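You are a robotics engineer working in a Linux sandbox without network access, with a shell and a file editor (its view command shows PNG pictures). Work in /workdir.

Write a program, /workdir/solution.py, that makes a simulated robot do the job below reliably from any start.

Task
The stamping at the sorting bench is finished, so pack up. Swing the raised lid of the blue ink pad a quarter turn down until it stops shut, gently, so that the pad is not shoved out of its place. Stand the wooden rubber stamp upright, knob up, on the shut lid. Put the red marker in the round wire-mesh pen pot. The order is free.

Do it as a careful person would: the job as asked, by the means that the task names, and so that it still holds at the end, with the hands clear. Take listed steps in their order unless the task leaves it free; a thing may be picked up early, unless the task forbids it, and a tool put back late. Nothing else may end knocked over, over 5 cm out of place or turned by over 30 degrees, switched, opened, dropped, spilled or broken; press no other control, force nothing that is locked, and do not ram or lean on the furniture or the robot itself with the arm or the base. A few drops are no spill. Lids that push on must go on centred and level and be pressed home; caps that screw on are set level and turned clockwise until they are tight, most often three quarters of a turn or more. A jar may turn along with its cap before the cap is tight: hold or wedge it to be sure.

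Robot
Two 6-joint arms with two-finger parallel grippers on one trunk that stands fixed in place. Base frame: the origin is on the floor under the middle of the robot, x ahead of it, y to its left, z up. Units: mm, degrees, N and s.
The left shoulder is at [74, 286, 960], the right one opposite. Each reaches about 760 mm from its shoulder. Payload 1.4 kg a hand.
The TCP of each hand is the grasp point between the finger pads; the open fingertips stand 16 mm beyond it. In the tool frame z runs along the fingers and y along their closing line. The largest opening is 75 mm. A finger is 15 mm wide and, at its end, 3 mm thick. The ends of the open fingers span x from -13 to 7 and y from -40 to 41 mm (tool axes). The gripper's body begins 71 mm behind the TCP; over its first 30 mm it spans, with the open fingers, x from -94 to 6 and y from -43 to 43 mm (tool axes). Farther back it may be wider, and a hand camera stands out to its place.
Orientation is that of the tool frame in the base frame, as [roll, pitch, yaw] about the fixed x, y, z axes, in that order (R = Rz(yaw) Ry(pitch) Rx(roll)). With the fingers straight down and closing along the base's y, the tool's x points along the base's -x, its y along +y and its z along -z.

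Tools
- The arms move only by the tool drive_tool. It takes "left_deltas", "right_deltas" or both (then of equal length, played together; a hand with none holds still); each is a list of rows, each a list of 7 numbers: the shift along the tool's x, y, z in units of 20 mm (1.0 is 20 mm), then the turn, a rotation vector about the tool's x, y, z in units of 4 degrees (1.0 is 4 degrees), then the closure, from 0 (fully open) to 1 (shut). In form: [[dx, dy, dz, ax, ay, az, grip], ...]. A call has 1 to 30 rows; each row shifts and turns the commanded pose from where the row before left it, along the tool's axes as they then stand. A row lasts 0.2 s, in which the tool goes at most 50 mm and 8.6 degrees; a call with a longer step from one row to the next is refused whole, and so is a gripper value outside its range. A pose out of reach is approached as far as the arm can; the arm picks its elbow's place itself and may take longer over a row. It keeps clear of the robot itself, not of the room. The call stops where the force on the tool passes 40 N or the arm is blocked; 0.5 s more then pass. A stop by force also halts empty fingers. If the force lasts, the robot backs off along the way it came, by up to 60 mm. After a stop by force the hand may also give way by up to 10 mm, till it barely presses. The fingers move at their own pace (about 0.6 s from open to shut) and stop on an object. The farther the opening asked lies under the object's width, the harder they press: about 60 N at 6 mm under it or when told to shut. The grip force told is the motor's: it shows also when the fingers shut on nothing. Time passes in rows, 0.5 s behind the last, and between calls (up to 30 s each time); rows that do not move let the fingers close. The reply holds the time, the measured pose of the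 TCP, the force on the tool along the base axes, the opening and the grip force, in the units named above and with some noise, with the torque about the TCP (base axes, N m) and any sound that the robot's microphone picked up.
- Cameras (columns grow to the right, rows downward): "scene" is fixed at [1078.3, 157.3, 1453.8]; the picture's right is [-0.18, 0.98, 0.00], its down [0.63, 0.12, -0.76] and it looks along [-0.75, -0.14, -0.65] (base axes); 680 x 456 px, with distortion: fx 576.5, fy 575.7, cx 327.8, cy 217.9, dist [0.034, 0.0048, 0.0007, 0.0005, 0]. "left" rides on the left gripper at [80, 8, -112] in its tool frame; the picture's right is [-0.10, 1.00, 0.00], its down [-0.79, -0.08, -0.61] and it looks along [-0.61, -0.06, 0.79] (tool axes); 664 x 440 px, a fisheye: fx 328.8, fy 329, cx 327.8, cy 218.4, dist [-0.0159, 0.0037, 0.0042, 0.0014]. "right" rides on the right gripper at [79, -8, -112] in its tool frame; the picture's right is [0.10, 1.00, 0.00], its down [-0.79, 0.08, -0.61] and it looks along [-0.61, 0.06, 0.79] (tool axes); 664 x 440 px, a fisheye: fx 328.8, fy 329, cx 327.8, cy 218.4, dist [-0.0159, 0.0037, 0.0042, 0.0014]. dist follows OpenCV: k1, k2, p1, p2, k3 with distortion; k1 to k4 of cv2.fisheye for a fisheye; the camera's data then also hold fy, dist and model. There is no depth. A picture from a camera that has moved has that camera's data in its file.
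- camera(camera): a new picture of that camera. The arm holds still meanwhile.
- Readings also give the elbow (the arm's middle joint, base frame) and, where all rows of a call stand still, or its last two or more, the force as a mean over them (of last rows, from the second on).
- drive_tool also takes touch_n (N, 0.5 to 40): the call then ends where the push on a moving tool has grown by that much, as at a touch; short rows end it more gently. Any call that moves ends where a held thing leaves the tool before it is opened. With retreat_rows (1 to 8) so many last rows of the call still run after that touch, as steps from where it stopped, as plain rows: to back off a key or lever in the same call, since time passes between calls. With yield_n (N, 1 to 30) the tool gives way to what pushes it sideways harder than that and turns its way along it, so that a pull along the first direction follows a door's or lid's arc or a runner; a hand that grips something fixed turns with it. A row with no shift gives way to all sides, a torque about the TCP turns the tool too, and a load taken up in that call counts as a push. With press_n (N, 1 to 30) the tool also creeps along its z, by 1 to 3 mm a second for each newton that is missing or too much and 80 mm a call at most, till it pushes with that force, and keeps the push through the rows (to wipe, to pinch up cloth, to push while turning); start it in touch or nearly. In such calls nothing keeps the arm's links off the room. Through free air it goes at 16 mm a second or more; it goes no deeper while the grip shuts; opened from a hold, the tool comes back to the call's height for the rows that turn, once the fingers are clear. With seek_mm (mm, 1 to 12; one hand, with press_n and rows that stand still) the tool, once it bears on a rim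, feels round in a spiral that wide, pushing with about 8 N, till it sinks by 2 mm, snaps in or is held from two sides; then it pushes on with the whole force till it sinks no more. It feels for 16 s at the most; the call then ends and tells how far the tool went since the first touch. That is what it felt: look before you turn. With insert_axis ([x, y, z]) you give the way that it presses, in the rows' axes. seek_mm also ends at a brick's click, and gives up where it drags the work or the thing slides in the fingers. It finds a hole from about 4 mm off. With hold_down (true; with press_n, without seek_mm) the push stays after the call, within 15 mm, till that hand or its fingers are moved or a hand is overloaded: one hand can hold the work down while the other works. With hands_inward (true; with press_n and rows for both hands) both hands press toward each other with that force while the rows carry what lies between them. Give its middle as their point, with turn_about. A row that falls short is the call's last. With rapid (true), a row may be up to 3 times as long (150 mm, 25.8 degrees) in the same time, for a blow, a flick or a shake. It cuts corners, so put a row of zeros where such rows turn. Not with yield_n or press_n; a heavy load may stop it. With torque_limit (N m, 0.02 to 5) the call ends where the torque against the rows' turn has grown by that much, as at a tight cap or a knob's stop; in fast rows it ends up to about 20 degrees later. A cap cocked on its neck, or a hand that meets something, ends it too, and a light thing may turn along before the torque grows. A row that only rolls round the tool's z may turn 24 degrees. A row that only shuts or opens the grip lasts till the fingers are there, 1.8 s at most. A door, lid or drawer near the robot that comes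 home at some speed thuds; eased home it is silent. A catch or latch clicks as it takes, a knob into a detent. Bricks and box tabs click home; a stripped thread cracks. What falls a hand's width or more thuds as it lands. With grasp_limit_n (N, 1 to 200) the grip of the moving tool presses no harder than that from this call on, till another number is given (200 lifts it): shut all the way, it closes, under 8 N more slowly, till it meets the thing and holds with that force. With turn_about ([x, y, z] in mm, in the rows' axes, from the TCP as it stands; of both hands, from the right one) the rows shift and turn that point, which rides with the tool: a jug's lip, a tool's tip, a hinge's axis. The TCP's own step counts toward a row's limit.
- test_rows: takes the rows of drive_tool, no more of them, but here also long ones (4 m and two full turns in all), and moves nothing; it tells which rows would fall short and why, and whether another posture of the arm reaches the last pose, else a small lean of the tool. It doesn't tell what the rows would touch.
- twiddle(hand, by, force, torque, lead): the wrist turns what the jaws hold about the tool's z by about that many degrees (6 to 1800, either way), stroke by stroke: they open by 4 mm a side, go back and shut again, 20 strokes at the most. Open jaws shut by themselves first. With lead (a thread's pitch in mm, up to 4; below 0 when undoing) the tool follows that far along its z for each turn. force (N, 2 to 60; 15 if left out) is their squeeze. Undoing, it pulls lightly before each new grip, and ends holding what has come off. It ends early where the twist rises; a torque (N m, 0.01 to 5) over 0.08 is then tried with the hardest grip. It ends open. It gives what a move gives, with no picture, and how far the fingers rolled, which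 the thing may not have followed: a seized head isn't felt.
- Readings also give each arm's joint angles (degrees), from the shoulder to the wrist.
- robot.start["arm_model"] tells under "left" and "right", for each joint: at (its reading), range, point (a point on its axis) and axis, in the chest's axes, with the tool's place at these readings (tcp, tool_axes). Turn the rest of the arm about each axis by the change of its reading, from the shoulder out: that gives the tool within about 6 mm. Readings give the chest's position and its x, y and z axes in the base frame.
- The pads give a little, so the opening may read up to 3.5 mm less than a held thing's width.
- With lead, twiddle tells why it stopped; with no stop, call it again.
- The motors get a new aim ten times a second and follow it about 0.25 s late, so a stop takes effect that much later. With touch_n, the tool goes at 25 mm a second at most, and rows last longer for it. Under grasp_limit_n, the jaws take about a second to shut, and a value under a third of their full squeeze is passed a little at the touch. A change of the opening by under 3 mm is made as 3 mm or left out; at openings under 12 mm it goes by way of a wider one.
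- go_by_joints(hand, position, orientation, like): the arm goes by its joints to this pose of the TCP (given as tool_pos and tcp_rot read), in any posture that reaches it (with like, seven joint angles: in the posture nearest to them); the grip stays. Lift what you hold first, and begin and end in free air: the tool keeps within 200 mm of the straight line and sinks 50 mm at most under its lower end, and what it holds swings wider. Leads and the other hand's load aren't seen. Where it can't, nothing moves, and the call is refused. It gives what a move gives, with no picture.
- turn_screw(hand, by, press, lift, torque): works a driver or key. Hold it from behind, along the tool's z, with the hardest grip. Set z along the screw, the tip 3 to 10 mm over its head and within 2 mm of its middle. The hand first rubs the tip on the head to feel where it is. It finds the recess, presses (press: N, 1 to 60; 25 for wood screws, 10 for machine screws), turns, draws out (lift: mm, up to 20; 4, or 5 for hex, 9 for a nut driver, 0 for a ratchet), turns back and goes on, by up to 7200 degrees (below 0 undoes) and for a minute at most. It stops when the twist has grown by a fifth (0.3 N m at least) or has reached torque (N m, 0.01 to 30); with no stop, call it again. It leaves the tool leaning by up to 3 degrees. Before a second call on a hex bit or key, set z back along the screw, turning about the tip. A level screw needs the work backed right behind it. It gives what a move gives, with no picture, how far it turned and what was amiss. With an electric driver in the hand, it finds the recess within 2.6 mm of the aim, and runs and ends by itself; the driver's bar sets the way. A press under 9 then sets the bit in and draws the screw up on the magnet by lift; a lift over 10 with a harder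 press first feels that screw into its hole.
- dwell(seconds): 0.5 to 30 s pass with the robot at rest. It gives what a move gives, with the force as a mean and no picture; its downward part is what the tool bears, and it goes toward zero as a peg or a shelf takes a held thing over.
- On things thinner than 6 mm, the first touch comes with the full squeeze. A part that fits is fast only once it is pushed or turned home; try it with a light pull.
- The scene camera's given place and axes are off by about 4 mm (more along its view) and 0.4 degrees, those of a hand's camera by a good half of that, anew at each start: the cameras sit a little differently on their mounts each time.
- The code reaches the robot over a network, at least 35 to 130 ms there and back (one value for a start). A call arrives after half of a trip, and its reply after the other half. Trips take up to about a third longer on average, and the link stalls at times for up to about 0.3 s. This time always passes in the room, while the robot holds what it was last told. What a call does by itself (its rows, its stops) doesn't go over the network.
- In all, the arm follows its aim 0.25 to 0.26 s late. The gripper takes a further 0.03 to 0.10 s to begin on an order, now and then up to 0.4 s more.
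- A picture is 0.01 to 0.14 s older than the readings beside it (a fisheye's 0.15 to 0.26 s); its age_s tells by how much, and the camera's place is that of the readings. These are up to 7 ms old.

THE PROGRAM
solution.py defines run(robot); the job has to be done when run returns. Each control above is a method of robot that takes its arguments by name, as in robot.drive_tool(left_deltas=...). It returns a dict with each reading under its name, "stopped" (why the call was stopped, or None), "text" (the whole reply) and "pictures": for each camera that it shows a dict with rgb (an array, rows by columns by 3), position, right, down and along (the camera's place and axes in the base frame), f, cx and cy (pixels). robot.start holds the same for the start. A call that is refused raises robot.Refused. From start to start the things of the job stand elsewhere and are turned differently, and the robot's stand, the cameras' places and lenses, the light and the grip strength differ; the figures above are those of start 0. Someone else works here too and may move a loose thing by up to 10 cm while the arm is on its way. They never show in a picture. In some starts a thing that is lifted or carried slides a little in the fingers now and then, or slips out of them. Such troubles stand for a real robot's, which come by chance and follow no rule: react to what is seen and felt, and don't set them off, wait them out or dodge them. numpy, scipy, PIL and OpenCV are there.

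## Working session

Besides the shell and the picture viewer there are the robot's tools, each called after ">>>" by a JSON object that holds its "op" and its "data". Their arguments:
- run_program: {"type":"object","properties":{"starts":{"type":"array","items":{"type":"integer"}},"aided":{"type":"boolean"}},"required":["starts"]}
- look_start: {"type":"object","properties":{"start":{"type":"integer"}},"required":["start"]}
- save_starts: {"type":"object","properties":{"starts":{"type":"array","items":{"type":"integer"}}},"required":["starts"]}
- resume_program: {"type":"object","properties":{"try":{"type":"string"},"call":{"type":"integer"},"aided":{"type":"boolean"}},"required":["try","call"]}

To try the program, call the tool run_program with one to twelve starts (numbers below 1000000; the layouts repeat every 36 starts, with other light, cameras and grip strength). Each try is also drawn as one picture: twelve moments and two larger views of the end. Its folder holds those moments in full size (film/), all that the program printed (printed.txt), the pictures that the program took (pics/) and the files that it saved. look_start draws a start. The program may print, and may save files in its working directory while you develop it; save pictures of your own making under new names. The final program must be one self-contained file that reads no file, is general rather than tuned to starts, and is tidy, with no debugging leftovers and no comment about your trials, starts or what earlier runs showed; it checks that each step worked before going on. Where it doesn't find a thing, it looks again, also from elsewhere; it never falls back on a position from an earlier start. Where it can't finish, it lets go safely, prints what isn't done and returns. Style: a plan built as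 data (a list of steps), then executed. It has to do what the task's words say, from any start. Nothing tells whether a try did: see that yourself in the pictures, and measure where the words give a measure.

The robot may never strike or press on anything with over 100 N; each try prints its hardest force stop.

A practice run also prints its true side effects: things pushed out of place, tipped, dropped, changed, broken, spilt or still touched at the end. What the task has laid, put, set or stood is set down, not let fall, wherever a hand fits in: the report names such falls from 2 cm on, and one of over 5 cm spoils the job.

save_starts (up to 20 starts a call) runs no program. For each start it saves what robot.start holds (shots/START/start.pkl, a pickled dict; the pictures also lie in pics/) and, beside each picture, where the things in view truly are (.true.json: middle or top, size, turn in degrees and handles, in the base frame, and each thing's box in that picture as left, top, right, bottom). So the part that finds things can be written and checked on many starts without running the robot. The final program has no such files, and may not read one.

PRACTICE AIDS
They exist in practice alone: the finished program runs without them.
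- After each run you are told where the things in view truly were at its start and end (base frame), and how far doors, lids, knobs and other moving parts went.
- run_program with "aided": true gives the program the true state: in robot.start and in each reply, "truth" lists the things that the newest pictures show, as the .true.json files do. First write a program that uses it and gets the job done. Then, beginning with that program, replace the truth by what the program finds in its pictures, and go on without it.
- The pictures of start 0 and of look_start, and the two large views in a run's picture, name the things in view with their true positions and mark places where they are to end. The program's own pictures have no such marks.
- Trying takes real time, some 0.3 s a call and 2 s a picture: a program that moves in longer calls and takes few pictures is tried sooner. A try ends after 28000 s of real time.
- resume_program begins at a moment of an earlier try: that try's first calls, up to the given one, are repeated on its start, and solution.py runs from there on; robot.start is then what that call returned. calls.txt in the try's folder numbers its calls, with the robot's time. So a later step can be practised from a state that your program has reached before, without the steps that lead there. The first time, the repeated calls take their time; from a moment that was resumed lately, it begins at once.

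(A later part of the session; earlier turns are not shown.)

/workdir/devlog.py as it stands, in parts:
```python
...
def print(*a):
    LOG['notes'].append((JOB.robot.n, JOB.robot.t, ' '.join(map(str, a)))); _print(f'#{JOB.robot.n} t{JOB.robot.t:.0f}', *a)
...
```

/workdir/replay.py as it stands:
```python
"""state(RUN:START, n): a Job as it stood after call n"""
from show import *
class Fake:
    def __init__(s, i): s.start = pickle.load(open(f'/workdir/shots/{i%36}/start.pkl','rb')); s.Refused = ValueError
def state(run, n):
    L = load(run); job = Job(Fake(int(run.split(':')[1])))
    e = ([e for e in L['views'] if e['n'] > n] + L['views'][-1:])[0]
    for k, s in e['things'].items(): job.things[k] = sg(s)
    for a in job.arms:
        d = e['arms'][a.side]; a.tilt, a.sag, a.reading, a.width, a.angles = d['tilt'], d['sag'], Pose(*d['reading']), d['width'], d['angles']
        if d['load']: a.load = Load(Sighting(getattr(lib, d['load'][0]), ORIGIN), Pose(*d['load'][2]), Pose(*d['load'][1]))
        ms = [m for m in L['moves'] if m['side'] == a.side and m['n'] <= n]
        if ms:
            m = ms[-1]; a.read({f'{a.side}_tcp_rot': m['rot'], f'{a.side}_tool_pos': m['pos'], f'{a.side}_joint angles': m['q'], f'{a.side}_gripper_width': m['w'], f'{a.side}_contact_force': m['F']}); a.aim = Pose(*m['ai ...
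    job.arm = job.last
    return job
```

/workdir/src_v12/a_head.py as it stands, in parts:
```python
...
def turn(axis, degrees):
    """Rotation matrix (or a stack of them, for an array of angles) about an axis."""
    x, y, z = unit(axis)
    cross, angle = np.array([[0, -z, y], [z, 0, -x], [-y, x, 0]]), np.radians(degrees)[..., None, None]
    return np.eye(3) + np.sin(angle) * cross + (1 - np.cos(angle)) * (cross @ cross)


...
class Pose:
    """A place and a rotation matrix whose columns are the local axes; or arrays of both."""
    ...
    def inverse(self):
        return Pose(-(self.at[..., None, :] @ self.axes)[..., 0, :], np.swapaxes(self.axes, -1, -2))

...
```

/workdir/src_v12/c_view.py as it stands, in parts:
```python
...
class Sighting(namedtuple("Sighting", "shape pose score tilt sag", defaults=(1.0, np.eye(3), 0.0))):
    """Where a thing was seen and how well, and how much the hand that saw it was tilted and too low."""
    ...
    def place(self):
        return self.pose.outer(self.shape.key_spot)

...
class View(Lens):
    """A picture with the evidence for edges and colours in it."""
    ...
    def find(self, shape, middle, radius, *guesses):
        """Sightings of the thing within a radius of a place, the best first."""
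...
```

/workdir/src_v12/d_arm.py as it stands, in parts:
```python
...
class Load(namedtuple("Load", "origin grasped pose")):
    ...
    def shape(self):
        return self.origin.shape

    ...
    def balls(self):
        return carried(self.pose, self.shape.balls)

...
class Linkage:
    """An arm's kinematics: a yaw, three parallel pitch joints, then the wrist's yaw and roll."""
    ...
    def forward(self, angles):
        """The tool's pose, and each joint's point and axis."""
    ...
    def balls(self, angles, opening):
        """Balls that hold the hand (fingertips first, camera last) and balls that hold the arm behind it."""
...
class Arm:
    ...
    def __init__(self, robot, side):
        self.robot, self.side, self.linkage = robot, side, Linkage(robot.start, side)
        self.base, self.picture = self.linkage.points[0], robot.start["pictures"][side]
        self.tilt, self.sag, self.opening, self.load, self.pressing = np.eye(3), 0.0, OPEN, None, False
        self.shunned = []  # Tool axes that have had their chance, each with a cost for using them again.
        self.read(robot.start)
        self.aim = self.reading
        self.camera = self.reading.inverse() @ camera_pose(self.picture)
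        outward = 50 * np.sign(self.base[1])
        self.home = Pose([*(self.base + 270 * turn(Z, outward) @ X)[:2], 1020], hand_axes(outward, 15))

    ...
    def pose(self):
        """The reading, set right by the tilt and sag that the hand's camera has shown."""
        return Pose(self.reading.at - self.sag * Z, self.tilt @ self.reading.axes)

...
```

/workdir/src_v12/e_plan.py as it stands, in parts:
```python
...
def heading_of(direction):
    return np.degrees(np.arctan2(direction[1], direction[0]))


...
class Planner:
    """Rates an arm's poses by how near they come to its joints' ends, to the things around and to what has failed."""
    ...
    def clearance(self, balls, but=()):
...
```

View /workdir/v/s.png

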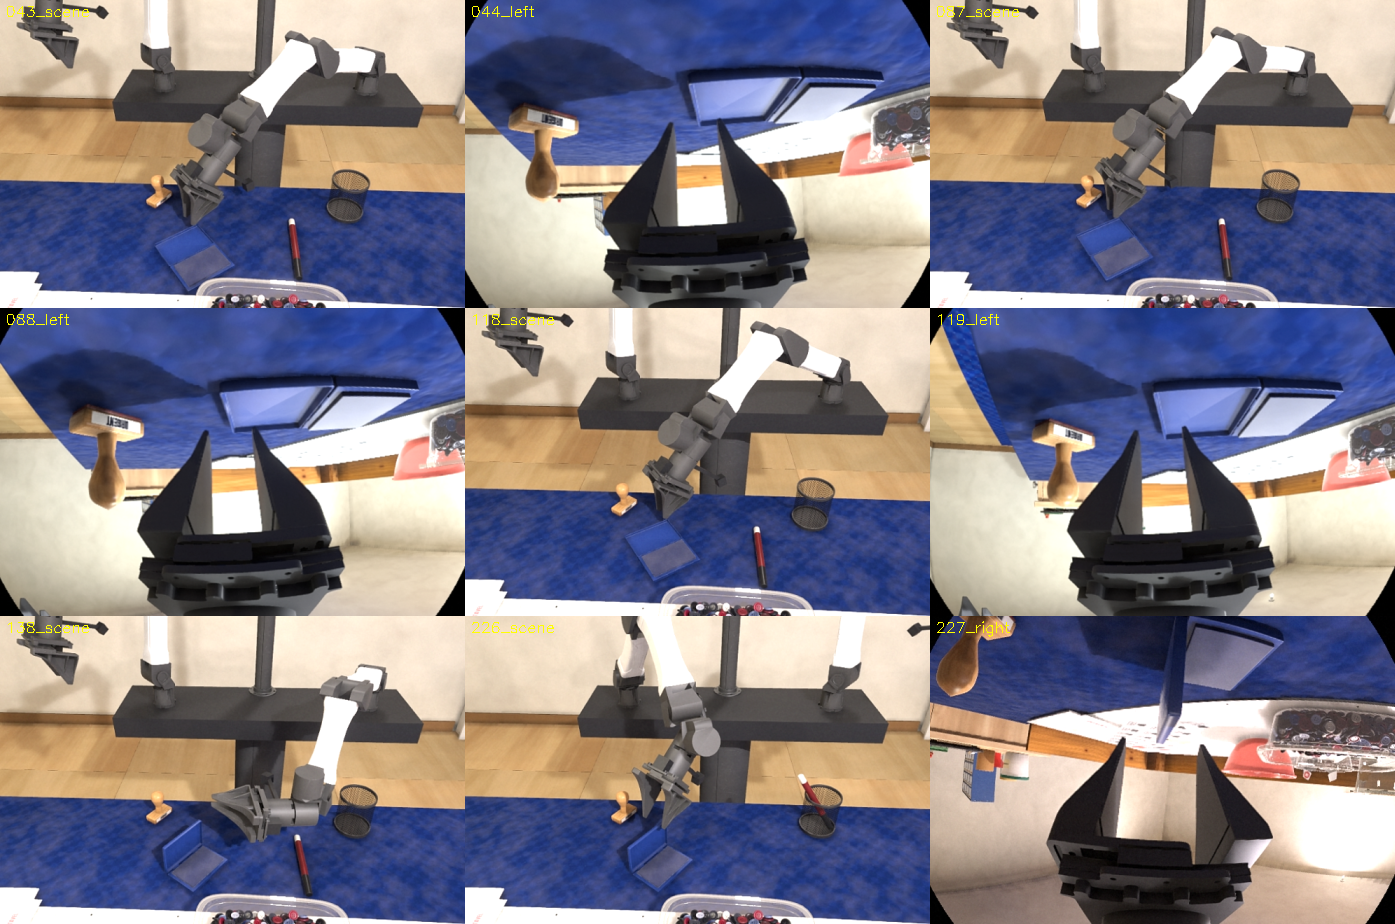

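>>> {"op": "resume_program", "data": {"try": "108_start160", "call": 17}}

```text
start 160: the program crashed; ended at 59 s after 1 calls; force stops 0; side effects: none; picture: runs/109_start160/film.png
truly, at the start (base frame, mm): ink pad lid middle [546.0, -148.0, 764.0], turned to 85.0 degrees (shut 0.0, open 180.0); rubber stamp middle [427.0, -262.0, 759.0], turned 146.0 degrees; ink pad middle [572.0, -119.0, 726.0], turned 138.0 degrees; red marker middle [565.0, 55.0, 727.0], turned -90.0 degrees; pen pot middle [448.0, 184.0, 769.0], turned -180.0 degrees
truly, at the end (base frame, mm): ink pad lid middle [574.0, -181.0, 723.0], turned to 180.0 degrees (shut 0.0, open 180.0); rubber stamp middle [427.0, -262.0, 759.0], turned 146.0 degrees; ink pad middle [632.0, -137.0, 726.0], turned 128.0 degrees; red marker middle [565.0, 55.0, 727.0], turned -90.0 degrees; pen pot middle [448.0, 184.0, 769.0], turned -180.0 degrees
truly, parts that move: ink pad lid turns from 0 (shut) to 180 (open) degrees: 85 at the start, 85 to 180 on the way, 180 at the end
Traceback (most recent call last):
  File "solution.py", line 3, in run
    for s in ('left','right'): print(s, r[s+'_tool_pos'], r[s+'_tcp_rot'], r[s+'_joint angles'], r[s+'_elbow'])
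                                        ~^^^^^^^^^^^^^^^
KeyError: 'left_tool_pos'
```

```bash
cd /workdir; cat > solution.py <<'E'
def run(robot):
    r = robot.dwell(seconds=0.5)
    for s in ('left','right'): print(s, r[s+'_tool_pos'], r[s+'_tcp_rot'], r[s+'_joint angles'], r[s+'_elbow'])
E
```

```text
(no output)
```

>>> {"op": "resume_program", "data": {"try": "108_start160", "call": 52}}

```text
start 160: the program ran to its end; ended at 172 s after 1 calls; force stops 0; side effects: ink pad was pushed out of place; picture: runs/110_start160/film.png
truly, at the start (base frame, mm): ink pad lid middle [546.0, -148.0, 764.0], turned to 85.0 degrees (shut 0.0, open 180.0); rubber stamp middle [427.0, -262.0, 759.0], turned 146.0 degrees; ink pad middle [572.0, -119.0, 726.0], turned 138.0 degrees; red marker middle [565.0, 55.0, 727.0], turned -90.0 degrees; pen pot middle [448.0, 184.0, 769.0], turned -180.0 degrees
truly, at the end (base frame, mm): ink pad lid middle [550.0, -204.0, 723.0], turned to 180.0 degrees (shut 0.0, open 180.0); rubber stamp middle [427.0, -262.0, 759.0], turned 146.0 degrees; ink pad middle [610.0, -161.0, 726.0], turned 125.0 degrees; red marker middle [565.0, 55.0, 727.0], turned -90.0 degrees; pen pot middle [448.0, 184.0, 769.0], turned -180.0 degrees
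truly, parts that move: ink pad lid turns from 0 (shut) to 180 (open) degrees: 85 at the start, 85 to 180 on the way, 180 at the end
left [233.8, 506.1, 1016.3] [179.3, 15.0, -130.4] [-49.4, -4.3, 0.0, 99.7, 69.6, 90.8, 0.2] [60.0, 300.1, 1222.9]
right [233.2, -507.5, 1015.8] [-179.2, 16.8, 130.0] [-49.7, -5.8, 0.0, 101.4, 67.6, 90.9, 0.3] [56.0, -295.0, 1223.0]
```

>>> {"op": "resume_program", "data": {"try": "108_start160", "call": 90}}

```text
start 160: the program ran to its end; ended at 276 s after 1 calls; force stops 0; side effects: none; picture: runs/111_start160/film.png
truly, at the start (base frame, mm): ink pad lid middle [546.0, -148.0, 764.0], turned to 85.0 degrees (shut 0.0, open 180.0); rubber stamp middle [427.0, -262.0, 759.0], turned 146.0 degrees; ink pad middle [572.0, -119.0, 726.0], turned 138.0 degrees; red marker middle [565.0, 55.0, 727.0], turned -90.0 degrees; pen pot middle [448.0, 184.0, 769.0], turned -180.0 degrees
truly, at the end (base frame, mm): ink pad lid middle [530.0, -178.0, 723.0], turned to 180.0 degrees (shut 0.0, open 180.0); rubber stamp middle [427.0, -262.0, 759.0], turned 146.0 degrees; ink pad middle [591.0, -138.0, 726.0], turned 124.0 degrees; red marker middle [565.0, 55.0, 727.0], turned -90.0 degrees; pen pot middle [448.0, 184.0, 769.0], turned -180.0 degrees
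truly, parts that move: ink pad lid turns from 0 (shut) to 180 (open) degrees: 85 at the start, 85 to 180 on the way, 180 at the end
left [233.9, 505.1, 1016.4] [-179.8, 14.5, -130.3] [-49.8, -4.0, 0.0, 99.3, 70.1, 89.8, -0.1] [61.0, 301.1, 1222.9]
right [233.1, -507.3, 1015.3] [-179.3, 16.6, 130.0] [-49.7, -5.7, 0.0, 101.4, 67.7, 90.8, 0.3] [56.0, -295.0, 1223.0]
```

>>> {"op": "resume_program", "data": {"try": "108_start160", "call": 114}}

```text
start 160: the program ran to its end; ended at 324 s after 1 calls; force stops 0; side effects: marker is still touched; ink pad lid is still touched; marker does not stay where it was left; picture: runs/112_start160/film.png
truly, at the start (base frame, mm): ink pad lid middle [546.0, -148.0, 764.0], turned to 85.0 degrees (shut 0.0, open 180.0); rubber stamp middle [427.0, -262.0, 759.0], turned 146.0 degrees; ink pad middle [572.0, -119.0, 726.0], turned 138.0 degrees; red marker middle [565.0, 55.0, 727.0], turned -90.0 degrees; pen pot middle [448.0, 184.0, 769.0], turned -180.0 degrees
truly, at the end (base frame, mm): ink pad lid middle [568.0, -183.0, 765.0], turned to 88.6 degrees (shut 0.0, open 180.0); rubber stamp middle [427.0, -262.0, 759.0], turned 146.0 degrees; ink pad middle [593.0, -149.0, 726.0], turned 144.0 degrees; red marker middle [565.0, 55.0, 728.0], turned -86.0 degrees; pen pot middle [448.0, 184.0, 769.0], turned -180.0 degrees; marker cap middle [632.0, 55.0, 729.0], turned -86.0 degrees; oblong clear tub middle [799.0, -9.0, 754.0], turned -92.0 degrees; oblong transfer offcut middle [800.0, -277.0, 725.0], its own corners [[785.0, -252.0, 724.0], [787.0, -304.0, 724.0], [815.0, -303.0, 724.0], [813.0, -251.0, 724.0]], 100% lying open; cut-out transfer middle [823.0, -261.0, 725.0],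 its own corners [[796.0, -236.0, 724.0], [797.0, -285.0, 726.0], [849.0, -267.0, 724.0], [849.0, -254.0, 724.0]], 100% lying open; pointed transfer offcut middle [836.0, -311.0, 724.0], its own corners [[821.0, -301.0, 724.0], [821.0, -301.0, 724.0], [847.0, -323.0, 724.0], [850.0, -302.0, 724.0]], 100% lying open; coral bowl middle [964.0, -161.0, 763.0], turned -90.0 degrees; yellow paper scrap middle [845.0, 172.0, 724.0], its own corners [[836.0, 176.0, 724.0], [843.0, 163.0, 724.0], [853.0, 169.0, 724.0], [846.0, 182.0, 724.0]], 100% lying open; blank grey slip middle [793.0, -493.0, 731.0], its own corners [[781.0, -466.0, 730.0], [784.0, -521.0, 730.0], [805.0, -520.0, 730.0], [802.0, -465.0, 729.0]], 100% lying open
truly, parts that move: ink pad lid turns from 0 (shut) to 180 (open) degrees: 85 at the start, 85 to 180 on the way, 88.6 at the end
left [545.6, -141.9, 798.0] [-86.1, -2.9, -169.7] [28.5, 101.2, 0.0, 34.2, -51.7, 39.2, 97.7] [304.9, 167.2, 909.0]
right [233.0, -507.3, 1015.2] [-179.3, 16.6, 130.0] [-49.8, -5.7, 0.0, 101.4, 67.7, 90.8, 0.2] [56.0, -295.0, 1223.0]
```

>>> {"op": "resume_program", "data": {"try": "108_start160", "call": 221}}

```text
start 160: the program ran to its end; ended at 534 s after 1 calls; force stops 0; side effects: ink pad was pushed out of place; picture: runs/113_start160/film.png
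truly, at the start (base frame, mm): ink pad lid middle [546.0, -148.0, 764.0], turned to 85.0 degrees (shut 0.0, open 180.0); rubber stamp middle [427.0, -262.0, 759.0], turned 146.0 degrees; ink pad middle [572.0, -119.0, 726.0], turned 138.0 degrees; red marker middle [565.0, 55.0, 727.0], turned -90.0 degrees; pen pot middle [448.0, 184.0, 769.0], turned -180.0 degrees
truly, at the end (base frame, mm): ink pad lid middle [592.0, -175.0, 765.0], turned to 79.7 degrees (shut 0.0, open 180.0); rubber stamp middle [427.0, -262.0, 759.0], turned 146.0 degrees; ink pad middle [617.0, -150.0, 726.0], turned 135.0 degrees; red marker middle [443.0, 183.0, 803.0], turned -18.0 degrees; pen pot middle [444.0, 202.0, 769.0], turned 175.0 degrees
truly, parts that move: ink pad lid turns from 0 (shut) to 180 (open) degrees: 85 at the start, 79.4 to 91.6 on the way, 79.7 at the end
left [233.3, 509.4, 1015.5] [-180.0, 14.4, -129.7] [-50.4, -3.3, 0.0, 99.0, 69.9, 90.0, -0.1] [63.0, 304.1, 1223.9]
right [232.1, -507.0, 1018.6] [176.5, 16.2, 128.7] [-52.5, -5.3, 0.0, 100.3, 68.9, 86.1, -1.2] [57.0, -297.0, 1223.0]
```

```bash
cd /workdir; cp v/solution_107.py solution.py; cat src/e_plan.py; ls runs/112_start160 runs/112_start160/film
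```

```text
# ---------------------------------------------------------------- planning

BENCH, BARRED = "bench", 1000.0
CLUTTER_HEIGHT, ROUTE_LIFTS = 70.0, (0, 25, 55, 95, 150)
ROBOT_FRONT = np.array([450 * Y, -450 * Y, 250 * X])
PUSH_RADIUS, PUSH_START, PUSH_PAUSES = 52.0, 127, (107, 87, 62)
RAISE_ANGLES, IN_PLACE = np.linspace(180, 80, 19), 18.0
# Places on a flat lid's low walls (x, y in the pad's frame), each wall's heading, and how far it may pivot in a pinch.
LID_WALLS = np.array([*product([-34, 0, 34], [106], [0], [6, 11]), *product([-53.5, 53.5], [82], [90], [0])])
GOAL, ENTRY = 0, 1


class Things(dict):
    """The last sighting of each thing, by name."""

    def __missing__(self, name):
        raise Setback(f"the {name} was not found")


class Area:
    """The convex hull of points, seen from above."""

    def __init__(self, points):
        self.edges = ConvexHull(np.vstack(points)[:, :2]).equations

    def beyond(self, points):
        return (points[..., :2] @ self.edges[:, :2].T + self.edges[:, 2]).max(-1)


def heading_of(direction):
    return np.degrees(np.arctan2(direction[1], direction[0]))


def tip_depth(axes):
    """How far the fingertips reach below the TCP."""
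    return -(axes[..., 2, :] @ (FINGERTIP * [1, 0, 1]).T).min(-1)


def tips_at(points, axes):
    """Tool poses with the fingertips' ends over the points, and their lowest corners level with them."""
    return Pose(points - axes @ [0, 0, 16.0] * [1, 1, 0] + tip_depth(axes)[..., None] * Z, axes)


def push_stances(bearing, hinge):
    """The choices for the tool's axes, each with a shift along the hinge, and a cost for each."""
    swing, pitch, roll, shift = grid(range(-60, 61, 20), range(0, 61, 10), range(-90, 91, 30), [0, -34, 34])
    cost = np.square(pitch / 45) + np.square(swing / 120) + np.square(roll / 120) + abs(shift) / 3
    return Pose(np.outer(shift, hinge), hand_axes(bearing + swing, pitch, roll)), cost


def best_of(plans):
    """The first item of each plan is its cost."""
    return min(plans, key=lambda plan: plan[0], default=[np.inf])


def cheapest(plans, what):
    plan = best_of(plans)
    if plan[0] >= BARRED:
        raise Setback(f"there is no free way to {what}")
    return plan[1:]


class Planner:
    """Rates an arm's poses by how near they come to its joints' ends, to the things around and to what has failed."""

    def __init__(self, arm, things, other_arm=()):
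        self.arm, self.things = arm, things
        self.robot = TRUNK + [Ball(ball[:3], ball[3] + 8) for ball in other_arm]
        seen = [*things.values(), arm.load.origin] if arm.load else things.values()
        corners = [thing.place + (thing.shape.span + 40) * turn(Z, range(0, 360, 45)) @ X for thing in seen]
        self.among_things, self.uncluttered = Area(corners or [ROBOT_FRONT]), Area([*corners, ROBOT_FRONT])

    def clearance(self, balls, but=()):
        points = balls[..., :3]
        gaps = [solid.distance(points) for solid in self.robot]
        if BENCH not in but:
            gaps.append(points[..., 2] - BENCH_Z)
        for name, thing in self.things.items():
            if name not in but:
                gaps += [solid.distance(thing.pose.inner(points)) for solid in thing.shape.solids]
        return (np.min(gaps, axis=0) - balls[..., 3]).min(-1)

    def trespass(self, balls):
        """How deep balls dip into the clutter that may stand beyond the things of the job."""
        depths = np.minimum(self.uncluttered.beyond(balls), BENCH_Z + CLUTTER_HEIGHT - balls[..., 2])
        return np.maximum(depths + balls[..., 3], 0).max(-1)

    def crowding(self, poses, opening, touching=(), load=None):
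        """A cost for how near each pose comes to anything. Only fingertips and load may near what is named."""
        hand, links = self.arm.linkage.balls(self.arm.linkage.inverse(self.arm.as_read(poses))[0], opening)
        held = (load.shape.name,) if load else ()
        gaps = [self.clearance(hand[:, :2 * TIP_BALLS], (*touching, *held)),
                self.clearance(hand[:, 2 * TIP_BALLS:], held),
                self.clearance(links[:, 4:], held),
                np.linalg.norm(links[..., :3] - hand[:, -1:, :3], axis=-1).min(-1) - links[0, 0, 3] - hand[0, -1, 3]]
        if load:
            gaps.append(self.clearance(carried(poses, load.balls), (*touching, *held)))
        cost = np.square(np.maximum(28 - np.array(gaps), 0) / 12).sum(0) + np.square(self.trespass(hand) / 15)
        return cost + BARRED * (np.min(gaps, axis=0) < 1)

    def strain(self, poses, opening, touching=(), load=None):
        """The whole cost of each pose, BARRED or more where it won't do. A load is best kept over the bench."""
        slack = self.arm.linkage.inverse(self.arm.as_read(poses))[1]
        cost, able = np.square(np.maximum(16 - slack, 0) / 7) + BARRED * (slack < 1.5), slack > -1
        cost[~able] += BARRED
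        shunned = sum(price * (np.linalg.norm(poses.axes - axes, axis=(-2, -1)) < 0.45)
                      for axes, price in self.arm.shunned)
        cost += np.maximum(shunned - 1, 0)
        if load:
            cost += np.square(np.maximum(self.among_things.beyond(carried(poses, load.balls).mean(-2)) + 30, 0) / 30)
        if able.any():
            cost[able] += self.crowding(poses[able], opening, touching, load)
        return cost

    def hazard(self, across, opening):
        """A cost for what may be brushed in passing: the hand trails below its aim, and a load may sag or pivot."""
        load = self.arm.load
        cost = min(self.crowding(across.shifted(-(28 if load else 8) * Z), opening, (), load).max(), 10)
        if load:
            gaps = self.clearance(carried(across, load.sweep(-self.arm.pose.axes[2])), (BENCH, load.shape.name))
            cost += np.square(max(25 - gaps.min(), 0) / 20)
        return cost

    def crossings(self, a, b, shares):
        """The ways from one pose to another: straight, by the joints, and with a load also bowed to either side."""
        first, last = self.arm.linkage.inverse(Pose.join(a, b))[0]
        straight, by_joints = a.toward(b, shares), self.arm.linkage.forward(first + np.outer(shares, last - first))[0]
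        bow = 0.3 * np.outer(np.sin(np.pi * shares), np.cross(Z, b.at - a.at))
        return [straight, by_joints, *(straight.shifted(side * bow) for side in (1, -1) if self.arm.load)]

    def route(self, end, opening):
        """A fine path to a pose: up, across and down, as low as is safe."""
        start, shares, options = self.arm.pose, np.linspace(0, 1, 25), []
        for rise, fall in product(ROUTE_LIFTS, ROUTE_LIFTS):
            a, b = self.arm.eased(start.shifted(rise * Z)), end.shifted(fall * Z)
            for across, detour in zip(self.crossings(a, b, shares), (0, 0.4, 1, 1)):
                path = Pose.join(start.toward(a, shares[:-1:4]), across, b.toward(end, shares[4::4]))
                costs = self.strain(path, opening, (), self.arm.load)
                gone, left = (separation(path, pose) for pose in (start, end))
                excess = costs - np.maximum(costs[0] * (gone < 90), costs[-1] * (left < 12))
                if abs(np.diff(self.arm.linkage.inverse(path)[0], axis=0)).max() < 25:
                    risk = 2 * excess.max() + 12 * self.hazard(across, opening)
                    options.append((risk + (rise + fall) / 60 + detour, path))
        return cheapest(options, f"move the {self.arm.side} hand")[0]

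    def vantage(self, near, thing):
        """The cost and the pose, close to the one given and with its axes, from which the hand sees a thing best.
        A thing that has just been missed is looked for from elsewhere."""
        x, y, z = grid(np.arange(-140, 141, 20), np.arange(-140, 141, 20), np.arange(0, 121, 20))
        opening = self.arm.width if self.arm.load else OPEN
        poses, lens = near.shifted(np.column_stack([x, y, z])), self.arm.lens(opening, self.arm.load)
        lens.blind = cv2.dilate(lens.blind.astype(np.uint8), np.ones((31, 31))) > 0
        outline = thing.pose.outer(thing.shape.template(thing.pose.inner((near @ lens.camera).at), 12).points)
        points = poses.inverse().outer(outline)
        seen = lens.sees(points) & ~CROSSBEAM.covers((poses @ lens.camera).at[:, None], outline, False)
        sight = lens.camera.inner(points.mean(1))
        cost = np.interp(seen.mean(1), [0, 0.6, 1], [25, 3.2, 0])
        cost += 3 * (1 - unit(sight)[:, 2]) + np.maximum(185 - np.linalg.norm(sight, axis=1), 0) / 25
        way = np.linalg.norm(poses.at - self.arm.pose.at, axis=1)
        cost += (np.hypot(x, y) + z) / 100 + way / 500 + 12 * (thing.score == 0) * (way < 70)
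        best = np.argsort(cost)[:400]
        cost = cost[best] + self.strain(poses[best], opening, (), self.arm.load)
        return cost.min(), poses[best[cost.argmin()]]

    def without_lid(self):
        return Planner(self.arm, {**self.things, Pad.name: self.things[Pad.name]._replace(shape=SHUT_PAD)})

    def push(self):
        """The cost and the stance of the best way to swing the lid shut."""
        pad = self.things[Pad.name]
        stances, cost = push_stances(heading_of(pad.place - self.arm.base), pad.pose.axes[:, 0])
        path = push_path(pad.pose, stances, np.linspace(PUSH_START, 0, 6))
        cost += self.without_lid().strain(path, 0, (Pad.name, BENCH)).max(1) + self.strain(path[:, 0], 0, (Pad.name,))
        cost += self.strain(path[:, 0].shifted(50 * Z), 0)
        flanks = FLANKS @ np.swapaxes(stances.axes, 1, 2)
        overhang = np.max(flanks @ -pad.pose.axes[:, 1] / np.maximum(flanks[..., 2], 1), axis=1)
        cost += 1.5 * np.square(np.maximum(overhang, 0))
        return cost.min(), stances[cost.argmin()]

    def lead(self, paths, cost, opening, lid_angles, goal, sink):
        """The best of the tool's paths that hold the lid, while the pad is led to a goal in its own frame.
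        Its cost, the path, the first opening and the goal. The path's end sinks, to bear the pad onto the bench."""
        pad, touching = self.things[Pad.name].pose, (Pad.name, BENCH)
        pads = ORIGIN.toward(goal.pose, np.linspace(0, 1, len(paths.at)))
        paths = pads[:, None] @ paths
        cost = cost + self.strain(pad @ paths[0], opening, touching)
        cost += self.strain(pad @ paths[0].shifted(40 * Z), opening)
        cost += self.without_lid().strain(pad @ paths[3::3], 0, touching).max(0)
        cost += np.minimum(self.without_lid().strain(pad @ paths[-1].backed(30), 0, touching), 15)
        lids = pads @ with_lid(lid_angles) @ Pose(Pad.WIDTH * Y)
        gaps = self.clearance(np.hstack([carried(pad @ frames, Pad.balls) for frames in (pads, lids)]), touching)
        path = paths[:, cost.argmin()].shifted(np.outer(ramp(np.linspace(0, 1, len(pads.at)), 0.65, 0.9), -sink * Z))
        return cost.min() + BARRED * (gaps.min() < min(gaps[0] - 1, 4)), path, opening, goal

    # Below, home is the pose at which the pad is to end, in the frame that it has now.

    def foresee(self, leads, sequel, home):
        """The best of some leads, counting the cost of what has to follow each."""
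        pad, best = self.things[Pad.name].pose, (np.inf,)
        for cost, path, opening, goal in sorted(leads, key=lambda lead: lead[0]):
            if cost < min(best[0] - 10, BARRED):
                later = Planner(self.arm, {**self.things, Pad.name: goal._replace(pose=pad @ goal.pose)})
                best = best_of([best, (cost + sequel(later, goal.pose.inverse() @ home), path, opening, goal)])
        return best

    def raise_lid(self, home):
        """The best way to stand a flat lid up. Where the wrist couldn't follow it round, the pad swivels meanwhile."""
        paths, cost = raise_paths()
        leads = [self.lead(paths, cost + abs(yaw) / 5, 28.0, RAISE_ANGLES, Sighting(OPEN_PAD, slid(0, 0, yaw)), 15)
                 for yaw in range(-80, 81, 10)]
        return self.foresee(leads, Planner.cost_to_go, home)

    def raise_or_slide(self, home):
        """The same, unless it is better first to slide the flat pad to where that is easier."""
        pad, (paths, cost), direct = self.things[Pad.name].pose, raise_paths(), self.raise_lid(home)
        if direct[0] < 80:
            return direct
        goals = [slid(*slide) for slide in product([-40, 0, 40], [-80, -40, 0, 40], [-40, 0, 40])]
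        pinches = paths[[0] * len(RAISE_ANGLES)]
        leads = [self.lead(pinches, cost + separation(goal, ORIGIN) / 4, 28.0, 180, Sighting(FLAT_PAD, goal), 3)
                 for goal in goals if self.among_things.beyond((pad @ goal).at) < -60]
        return best_of([direct, self.foresee(leads, lambda later, home: later.raise_lid(home)[0], home)])

    def move_pad(self, goal):
        """The best way to lead the pad by the top of its upright lid, leant forward so that it can't fall back."""
        x, flip, pitch = grid([-30, 0, 30], [0, 180], range(-35, 51, 5))
        lids = with_lid(np.interp(range(19), [0, 6], [85, 76]))
        pinches = tips_at(np.outer(x, X) + lids[0].outer([0, 92, 4]), turn(X, 5) @ hand_axes(flip, pitch))
        paths, cost = (lids @ lids[0].inverse())[:, None] @ pinches, np.square(pitch / 35) + abs(x) / 30
        return self.lead(paths, cost, 50.0, 80, Sighting(OPEN_PAD, goal), 9)

    def cost_to_go(self, home):
        return min(15 + self.move_pad(home)[0], 3 * astray(home)) if astray(home) > IN_PLACE else 0

    def move_pad_home(self, home):
        """All the way, or a part of it where that is easier."""
        stops = [ORIGIN.toward(home, [0.5])[0], Pose(home.at), Pose(np.zeros(3), home.axes)]
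        leads = [self.move_pad(stop) for stop in [home, *(stop for stop in stops if astray(stop) > IN_PLACE)]]
        return self.foresee(leads, Planner.cost_to_go, home)

    def set_down(self, errand, load, as_held=False):
        """The cost and the number of the best of an errand's goals for a load, or of those that need little turning."""
        goals, entries, cost = errand.goals(self.things)
        hands = goals @ load.pose.inverse()
        if errand.target != BENCH:
            cost = cost + BARRED * (hands.axes[:, 2] @ self.arm.camera.axes[:, 2] > np.sin(np.radians(errand.gaze)))
        if as_held:
            turns = angle_between(hands, self.arm.pose)
            cost = cost + np.square(turns / 20) + BARRED * (turns > 40)
        cost = cost + self.strain(entries @ load.pose.inverse(), errand.free, (errand.target,), load)
        able = cost < BARRED
        if able.any():
            cost[able] += self.strain(hands[able], errand.free, (errand.target, BENCH), load)
            cost[able] += self.strain(hands[able].backed(45), errand.free, (errand.name,)) / 2
            cost[able] += angle_between(goals[able], load.origin.pose) / 120
        return cost.min(), cost.argmin()

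    def carry(self, errand):
        """The cost of the best way to run an errand, the number of its grasp, and the opening to come with."""
        thing, best = self.things[errand.name], (np.inf, 0, OPEN)
        grasps, grasp_cost = errand.grasps(thing.pose)
        for opening, extra in zip(errand.openings, (0, 5)):
            cost = grasp_cost + extra + self.strain(grasps, opening, (errand.name, BENCH))
            cost += self.strain(grasps.shifted(45 * Z), opening, (errand.name,))
            for i in np.argsort(cost)[:120]:
                if cost[i] >= min(best[0] - 1, BARRED):
                    break
                held = grasps[i].inverse() @ thing.pose
                best = min(best, (cost[i] + self.set_down(errand, Load(thing, held, held))[0], i, opening))
        return best


def slid(x, y, swivel):
    return Pose([x, y, 0], turn(Z, swivel))


def astray(home):
    """How far the pad is from its home, in mm; a degree counts for more."""
    return max(np.linalg.norm(home.at), 1.5 * angle_between(home, ORIGIN))


def push_path(pad, stances, angles):
    """Tool poses that take the shut fingertips over the back of the lid, for each stance and lid angle."""
    angles = np.radians(angles)[:, None]
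    arc = pad.outer([0, Pad.HALF_WIDTH, Pad.TOP] + PUSH_RADIUS * (np.sin(angles) * Z - np.cos(angles) * Y))
    return tips_at(arc + stances.at[..., None, :], stances.axes[..., None, :, :])


def with_lid(angles):
    """The frame that rides with the lid, in the pad's frame. While the lid lies flat, the two are one."""
    hinge = Pose([0, Pad.HALF_WIDTH, Pad.HINGE_Z])
    return hinge @ Pose(np.zeros(3), turn(X, 180 - np.asarray(angles, float))) @ hinge.inverse()


def raise_paths():
    """Tool poses in the pad's frame that take a pinched wall of the lid round the hinge, and a cost for each path."""
    wall, flip, pitch = grid(range(len(LID_WALLS)), [0, 180], range(-45, 51, 5))
    x, y, heading, pivot = LID_WALLS[wall.astype(int)].T
    pinches = tips_at(np.outer(x, X) + np.outer(y, Y) + Z, hand_axes(heading + flip, pitch))
    tips = with_lid(RAISE_ANGLES).outer(pinches.outer(16 * Z))
    axes = with_lid(np.maximum(RAISE_ANGLES[:, None], RAISE_ANGLES[-1] + pivot)).axes @ pinches.axes
    return Pose(tips - 16 * axes[..., 2], axes), np.square(pitch / 35) + pivot / 2 + 15 * (heading > 0)


# The choices for taking a thing: tool poses and a cost for each.

def stamp_grasps(stamp):
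    """Round the knob and square to the stem, a little deep; no deeper than the bench lets the fingertips go."""
    heading, pitch = grid(range(0, 360, 15), range(-30, 61, 10))
    axes, knob = hand_axes(heading, pitch), stamp.outer(Stamp.KNOB)
    at = knob + 4 * axes[:, :, 2] + 7 * axes[:, :, 0]
    at[:, 2] = np.maximum(at[:, 2], BENCH_Z + 1 + tip_depth(axes))
    skew = abs(axes[:, :, 1] @ stamp.axes[:, 2])
    return Pose(at, axes), np.square(pitch / 45) + (pitch < 0) + 40 * np.square(skew) + BARRED * (skew > 0.25)


def marker_grasps(marker):
    """Across the barrel near either end, with the fingertips on the bench."""
    along, pitch, flip = grid([24, 34, 44, 78, 112], np.arange(-40, 41, 5), [0, 180])
    axes = hand_axes(heading_of(marker.axes[:, 2]) + flip, pitch)
    at = marker.outer(np.outer(along, Z)) - 11 * axes[:, :, 2]
    at[:, 2] = BENCH_Z + tip_depth(axes)
    return Pose(at, axes), np.square(pitch / 45) + np.minimum(abs(along - 34) / 30, 1)


# The choices for setting it down: its poses there, those from which it is lowered, and a cost for each.

def on_lid(things):
    """The stamp upright on the lid, best in its middle and with the block along the pad."""
    x, y, yaw = grid([0, -20, 20], [0, -11, 11], range(0, 360, 15))
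    goals = things[Pad.name].pose @ Pose(np.outer(x, X) + np.outer(y, Y) + Pad.TOP * Z, turn(Z, yaw))
    return goals, goals.shifted(25 * Z), (3 + abs(y)) * np.square(np.sin(np.radians(yaw))) + np.hypot(x, 2 * y)


def in_pot(things):
    """The marker on the pot's floor, either end down and near upright; it enters by the middle of the rim."""
    lean, bearing, spin, flip = grid([0, 9, 18], range(0, 360, 45), range(0, 360, 15), [0, 1])
    lean, bearing, spin, flip = (column[(lean > 0) | (bearing == 0)] for column in (lean, bearing, spin, flip))
    pot, axes = things[Pot.name].pose.at, turn(Z, bearing) @ turn(Y, lean) @ turn(Z, spin)
    ends = Pose(np.outer(flip, Z) * Marker.LENGTH, turn(X, 180 * flip))
    feet = pot + 4 * Z - axes[:, :, 2] * [1, 1, 0] * Pot.HEIGHT / 2
    return Pose(feet, axes) @ ends, Pose(pot + (Pot.HEIGHT + 24) * Z, axes) @ ends, np.square(lean / 14)


def on_bench(things, origin, near):
    """A thing as it lay but shifted and turned, on the bench between the other things, best near a given place."""
    places = [origin.place] + [thing.place for name, thing in things.items() if name != origin.shape.name]
    between = [(a + b + c) / 3 for a, b, c in combinations_with_replacement(places, 3)]
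    spots = np.array([origin.place, *between]) * [1, 1, 0]
    spot, yaw = grid(range(len(spots)), range(0, 360, 45))
    spots = spots[spot.astype(int)]
    goals = Pose(spots, turn(Z, yaw)) @ origin.pose.shifted(-origin.place * [1, 1, 0])
    return goals, goals.shifted(35 * Z), np.hypot(*(spots - near)[:, :2].T) / 50


# How a thing is taken and where it goes; how far up the hand's camera may gaze and still see that place;
# the openings to take it (usually, and in a tight spot) and to let it go; its width in the grip;
# and how it may lie once it has been handled.
Errand = namedtuple("Errand", "name grasps target goals gaze openings free width forms")
MARKER_TO_POT = Errand(Marker.name, marker_grasps, Pot.name, in_pot, -20, (44.0, 28.0), 36.0, (8.0, 19.0), [MARKER])
STAMP_TO_LID = Errand(Stamp.name, stamp_grasps, Pad.name, on_lid, 16, (66.0, 50.0), 56.0, (24.0, 37.0),
                      [STAMP, STAMP_ON_SIDE, STAMP_ON_END])
ERRANDS = {errand.name: errand for errand in (MARKER_TO_POT, STAMP_TO_LID)}
runs/112_start160:
calls.txt
film
film.png
printed.txt
solution.py

runs/112_start160/film:
00_275s.png
01_275s.png
02_291s.png
03_291s.png
04_291s.png
05_307s.png
06_307s.png
07_324s.png
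08_324s.png
09_324s.png
10_324s.png
11_324s.png
```

View /workdir/runs/112_start160/film.png

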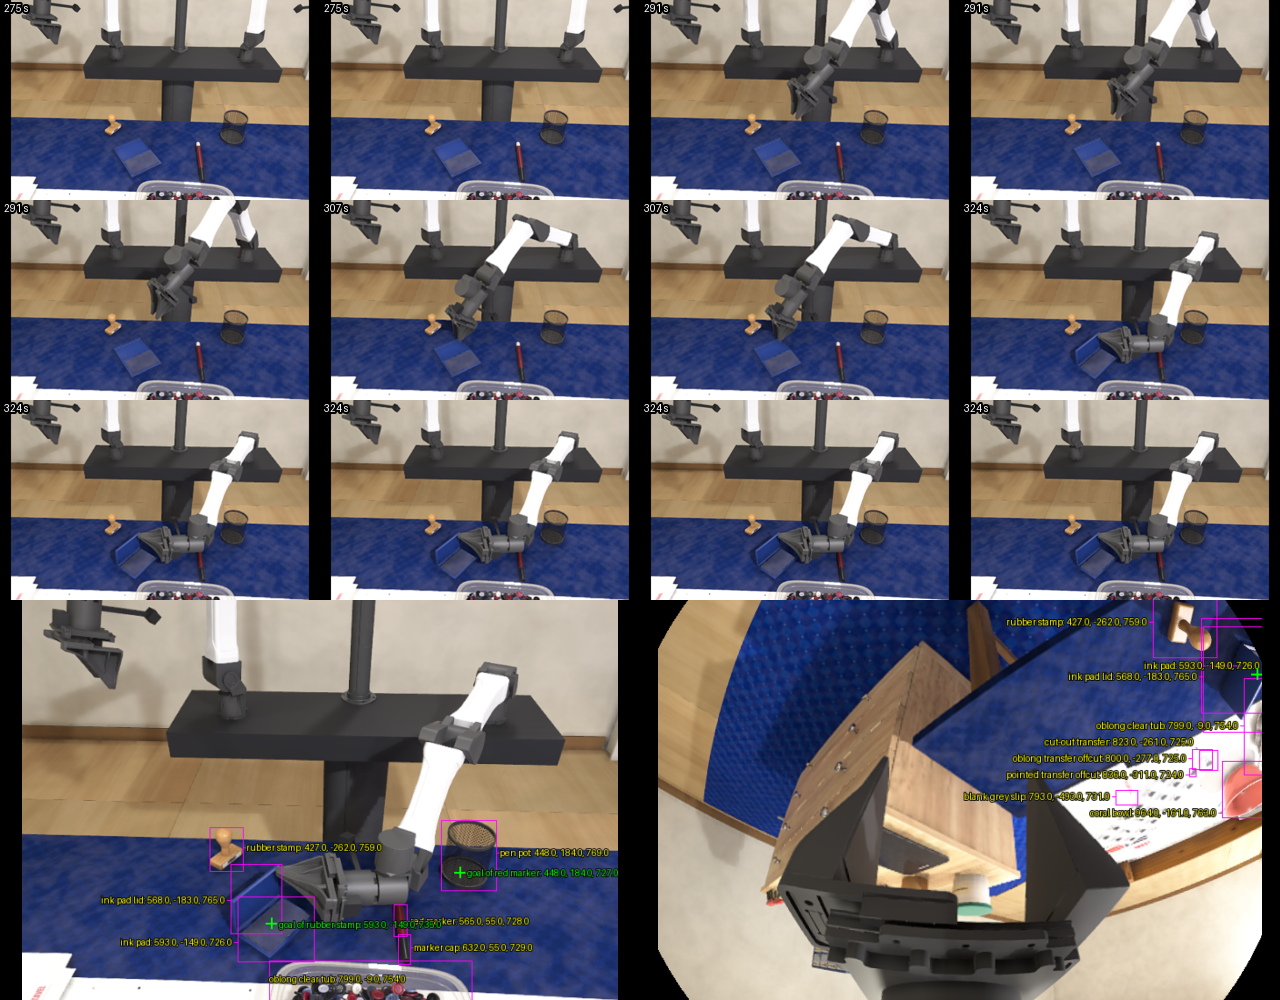

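```bash
cd /workdir; export OMP_NUM_THREADS=1 OPENBLAS_NUM_THREADS=1; cat > t_160.py <<'E'
from replay import *
job=Job(Fake(160)); arm=job.arm=job.arms[0]
q=np.array([28.5, 101.2, 0.0, 34.2, -51.7, 39.2, 97.7])[Linkage.JOINTS]
tool,pts,ax=arm.linkage.forward(q); print(tool.at,pts.round()); h,l=arm.linkage.balls(q,3); print(l.round()); print(h[-12:].round())
def S(sh,x,y,yaw): return Sighting(sh,Pose([x,y,BENCH_Z],turn(Z,yaw))@sh.rest)
v=View(job.robot.start['pictures']['scene'])
for sh in (MARKER,STAMP,POT): job.things[sh.name]=v.find(sh,[450,0,720],400)[0]; print(job.things[sh.name].place.round())
home=Pose([632,-137,BENCH_Z],turn(Z,128))
for x,y,yaw in ((632,-137,128),(610,-161,125),(591,-138,124)):
  job.things[Pad.name]=pad=S(FLAT_PAD,x,y,yaw)
  for a in job.arms:
    P=Planner(a,job.things)
    for plan in (Planner.raise_lid,Planner.raise_or_slide):
        r=plan(P,pad.pose.inverse()@home)
        if r[0]<BARRED:
            path=pad.pose@r[1]; hand,links=a.linkage.balls(a.linkage.inverse(path)[0],0)
            print(x,a.side,plan.__name__,round(r[0]),r[3].shape.lid_angle,r[3].pose.at,round(heading_of(r[3].pose.axes[:,0])),'links',P.clearance(links[:,4:])[::3].round(),path.at[-1].round())
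        else: print(x,a.side,plan.__name__,'barred')
E
python t_160.py
```

```text
[ 545.64094154 -141.5491852   798.3204113 ] [[ 60. 300. 919.]
 [ 78. 291. 960.]
 [305. 167. 909.]
 [494.  64. 776.]
 [555.  31. 824.]
 [565.  -5. 787.]]
[[123. 266. 950.  42.]
 [169. 241. 940.  42.]
 [214. 216. 929.  42.]
 [260. 192. 919.  42.]
 [305. 167. 909.  42.]
 [343. 146. 882.  42.]
 [381. 126. 856.  42.]
 [418. 105. 829.  42.]
 [456.  85. 803.  42.]
 [494.  64. 776.  42.]
 [552.  33. 849.  42.]]
[[549. -52. 815.  24.]
 [547. -56. 768.  24.]
 [574. -47. 814.  24.]
 [572. -51. 766.  24.]
 [600. -43. 813.  24.]
 [598. -47. 765.  24.]
 [567. -16. 788.  32.]
 [559.  29. 785.  34.]
 [513. -23. 790.  10.]
 [489. -27. 792.  10.]
 [464. -32. 793.  12.]
 [436. -37. 794.  24.]]
[569.  45. 727.]
[ 420. -279.  740.]
[446. 175. 722.]
632 left raise_lid 170 85.0 [0. 0. 0.] 30 links [143. 144. 137. 107.  66.  18.  -4.] [ 583. -134.  782.]
632 left raise_or_slide 170 85.0 [0. 0. 0.] 30 links [143. 144. 137. 107.  66.  18.  -4.] [ 583. -134.  782.]
632 right raise_lid 295 85.0 [0. 0. 0.] 60 links [130. 138. 138. 134. 125.  59.   2.] [ 622. -154.  782.]
632 right raise_or_slide 259 180.0 [0. 0. 0.] 40 links [145. 148. 150. 152. 154. 153. 153.] [ 573. -233.  735.]
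610 left raise_lid 135 85.0 [0. 0. 0.] 20 links [139. 144. 143. 115.  73.  20.  -3.] [ 563. -147.  782.]
610 left raise_or_slide 135 85.0 [0. 0. 0.] 20 links [139. 144. 143. 115.  73.  20.  -3.] [ 563. -147.  782.]
610 right raise_lid 282 85.0 [0. 0. 0.] 60 links [127. 137. 137. 131. 128.  59.  25.] [ 633. -174.  782.]
610 right raise_or_slide 249 180.0 [0. 0. 0.] 40 links [142. 144. 145. 147. 147. 147. 148.] [ 547. -254.  735.]
591 left raise_lid 156 85.0 [0. 0. 0.] 30 links [148. 144. 142. 126.  79.  17.  -2.] [ 545. -131.  783.]
591 left raise_or_slide 156 85.0 [0. 0. 0.] 30 links [148. 144. 142. 126.  79.  17.  -2.] [ 545. -131.  783.]
591 right raise_lid 280 85.0 [0. 0. 0.] 60 links [121. 131. 130. 123. 117.  64.  25.] [ 614. -152.  782.]
591 right raise_or_slide 255 180.0 [0. 0. 0.] 40 links [138. 138. 139. 139. 141. 141. 142.] [ 528. -230.  735.]
```

```bash
cd /workdir; cat > solution.py <<'E'
def run(robot):
    r = robot.dwell(seconds=0.5)
    print(r['left_tool_pos'], r['left_gripper_width'])
E
```

```text
(no output)
```

>>> {"op": "resume_program", "data": {"try": "108_start160", "call": 44}}

```text
start 160: the program ran to its end; ended at 154 s after 1 calls; force stops 0; side effects: ink pad lid is still touched; picture: runs/114_start160/film.png
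truly, at the start (base frame, mm): ink pad lid middle [546.0, -148.0, 764.0], turned to 85.0 degrees (shut 0.0, open 180.0); rubber stamp middle [427.0, -262.0, 759.0], turned 146.0 degrees; ink pad middle [572.0, -119.0, 726.0], turned 138.0 degrees; red marker middle [565.0, 55.0, 727.0], turned -90.0 degrees; pen pot middle [448.0, 184.0, 769.0], turned -180.0 degrees
truly, at the end (base frame, mm): ink pad lid middle [577.0, -184.0, 724.0], turned to 178.7 degrees (shut 0.0, open 180.0); rubber stamp middle [427.0, -262.0, 759.0], turned 146.0 degrees; ink pad middle [635.0, -140.0, 726.0], turned 127.0 degrees; red marker middle [565.0, 55.0, 727.0], turned -90.0 degrees; pen pot middle [448.0, 184.0, 769.0], turned -180.0 degrees; marker cap middle [631.0, 55.0, 727.0], turned -90.0 degrees; oblong transfer offcut middle [800.0, -277.0, 725.0], its own corners [[785.0, -252.0, 724.0], [787.0, -304.0, 724.0], [815.0, -303.0, 724.0], [813.0, -251.0, 724.0]], 100% lying open; cut-out transfer middle [823.0, -261.0, 725.0], its own corners [[796.0, -236.0, 724.0], [797.0, -285.0, 726.0], [849.0, -267.0, 724.0], [849.0, -254.0, 724.0]], 100% lying open; oblong clear tub middle [799.0, -9.0, 754.0], turned -92.0 degrees; pointed transfer offcut middle [836.0, -311.0, 724.0], its own corners [[821.0, -301.0, 724.0], [821.0, -301.0, 724.0], [847.0, -323.0, 724.0], [850.0, -302.0, 724.0]], 100% lying open; blank grey slip middle [793.0, -493.0, 731.0], its own corners [[781.0, -466.0, 730.0], [784.0, -521.0, 730.0], [805.0, -520.0, 730.0], [802.0, -465.0, 729.0]], 100% lying open; coral bowl middle [964.0, -161.0, 763.0], turned -90.0 degrees
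truly, parts that move: ink pad lid turns from 0 (shut) to 180 (open) degrees: 85 at the start, 85 to 180 on the way, 178.7 at the end
[525.2, -173.7, 744.3] 2.4
```

>>> {"op": "resume_program", "data": {"try": "108_start160", "call": 34}}

```text
start 160: the program ran to its end; ended at 139 s after 1 calls; force stops 0; side effects: none; picture: runs/115_start160/film.png
truly, at the start (base frame, mm): ink pad lid middle [546.0, -148.0, 764.0], turned to 85.0 degrees (shut 0.0, open 180.0); rubber stamp middle [427.0, -262.0, 759.0], turned 146.0 degrees; ink pad middle [572.0, -119.0, 726.0], turned 138.0 degrees; red marker middle [565.0, 55.0, 727.0], turned -90.0 degrees; pen pot middle [448.0, 184.0, 769.0], turned -180.0 degrees
truly, at the end (base frame, mm): ink pad lid middle [574.0, -181.0, 723.0], turned to 180.0 degrees (shut 0.0, open 180.0); rubber stamp middle [427.0, -262.0, 759.0], turned 146.0 degrees; ink pad middle [632.0, -137.0, 726.0], turned 128.0 degrees; red marker middle [565.0, 55.0, 727.0], turned -90.0 degrees; pen pot middle [448.0, 184.0, 769.0], turned -180.0 degrees; marker cap middle [631.0, 55.0, 727.0], turned -90.0 degrees; large black button middle [749.0, -6.0, 730.0], turned -14.0 degrees; oblong transfer offcut middle [800.0, -277.0, 725.0], its own corners [[785.0, -252.0, 724.0], [787.0, -304.0, 724.0], [815.0, -303.0, 724.0], [813.0, -251.0, 724.0]], 100% lying open; cut-out transfer middle [823.0, -261.0, 725.0], its own corners [[796.0, -236.0, 724.0], [797.0, -285.0, 726.0], [849.0, -267.0, 724.0], [849.0, -254.0, 724.0]], 100% lying open; oblong clear tub middle [799.0, -9.0, 754.0], turned -92.0 degrees; pointed transfer offcut middle [836.0, -311.0, 724.0], its own corners [[821.0, -301.0, 724.0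], [821.0, -301.0, 724.0], [847.0, -323.0, 724.0], [850.0, -302.0, 724.0]], 100% lying open; blank grey slip middle [793.0, -493.0, 731.0], its own corners [[781.0, -466.0, 730.0], [784.0, -521.0, 730.0], [805.0, -520.0, 730.0], [802.0, -465.0, 729.0]], 100% lying open; coral bowl middle [964.0, -161.0, 763.0], turned -90.0 degrees
truly, parts that move: ink pad lid turns from 0 (shut) to 180 (open) degrees: 85 at the start, 85 to 180 on the way, 180 at the end
[520.6, -170.7, 762.1] 28.1
```

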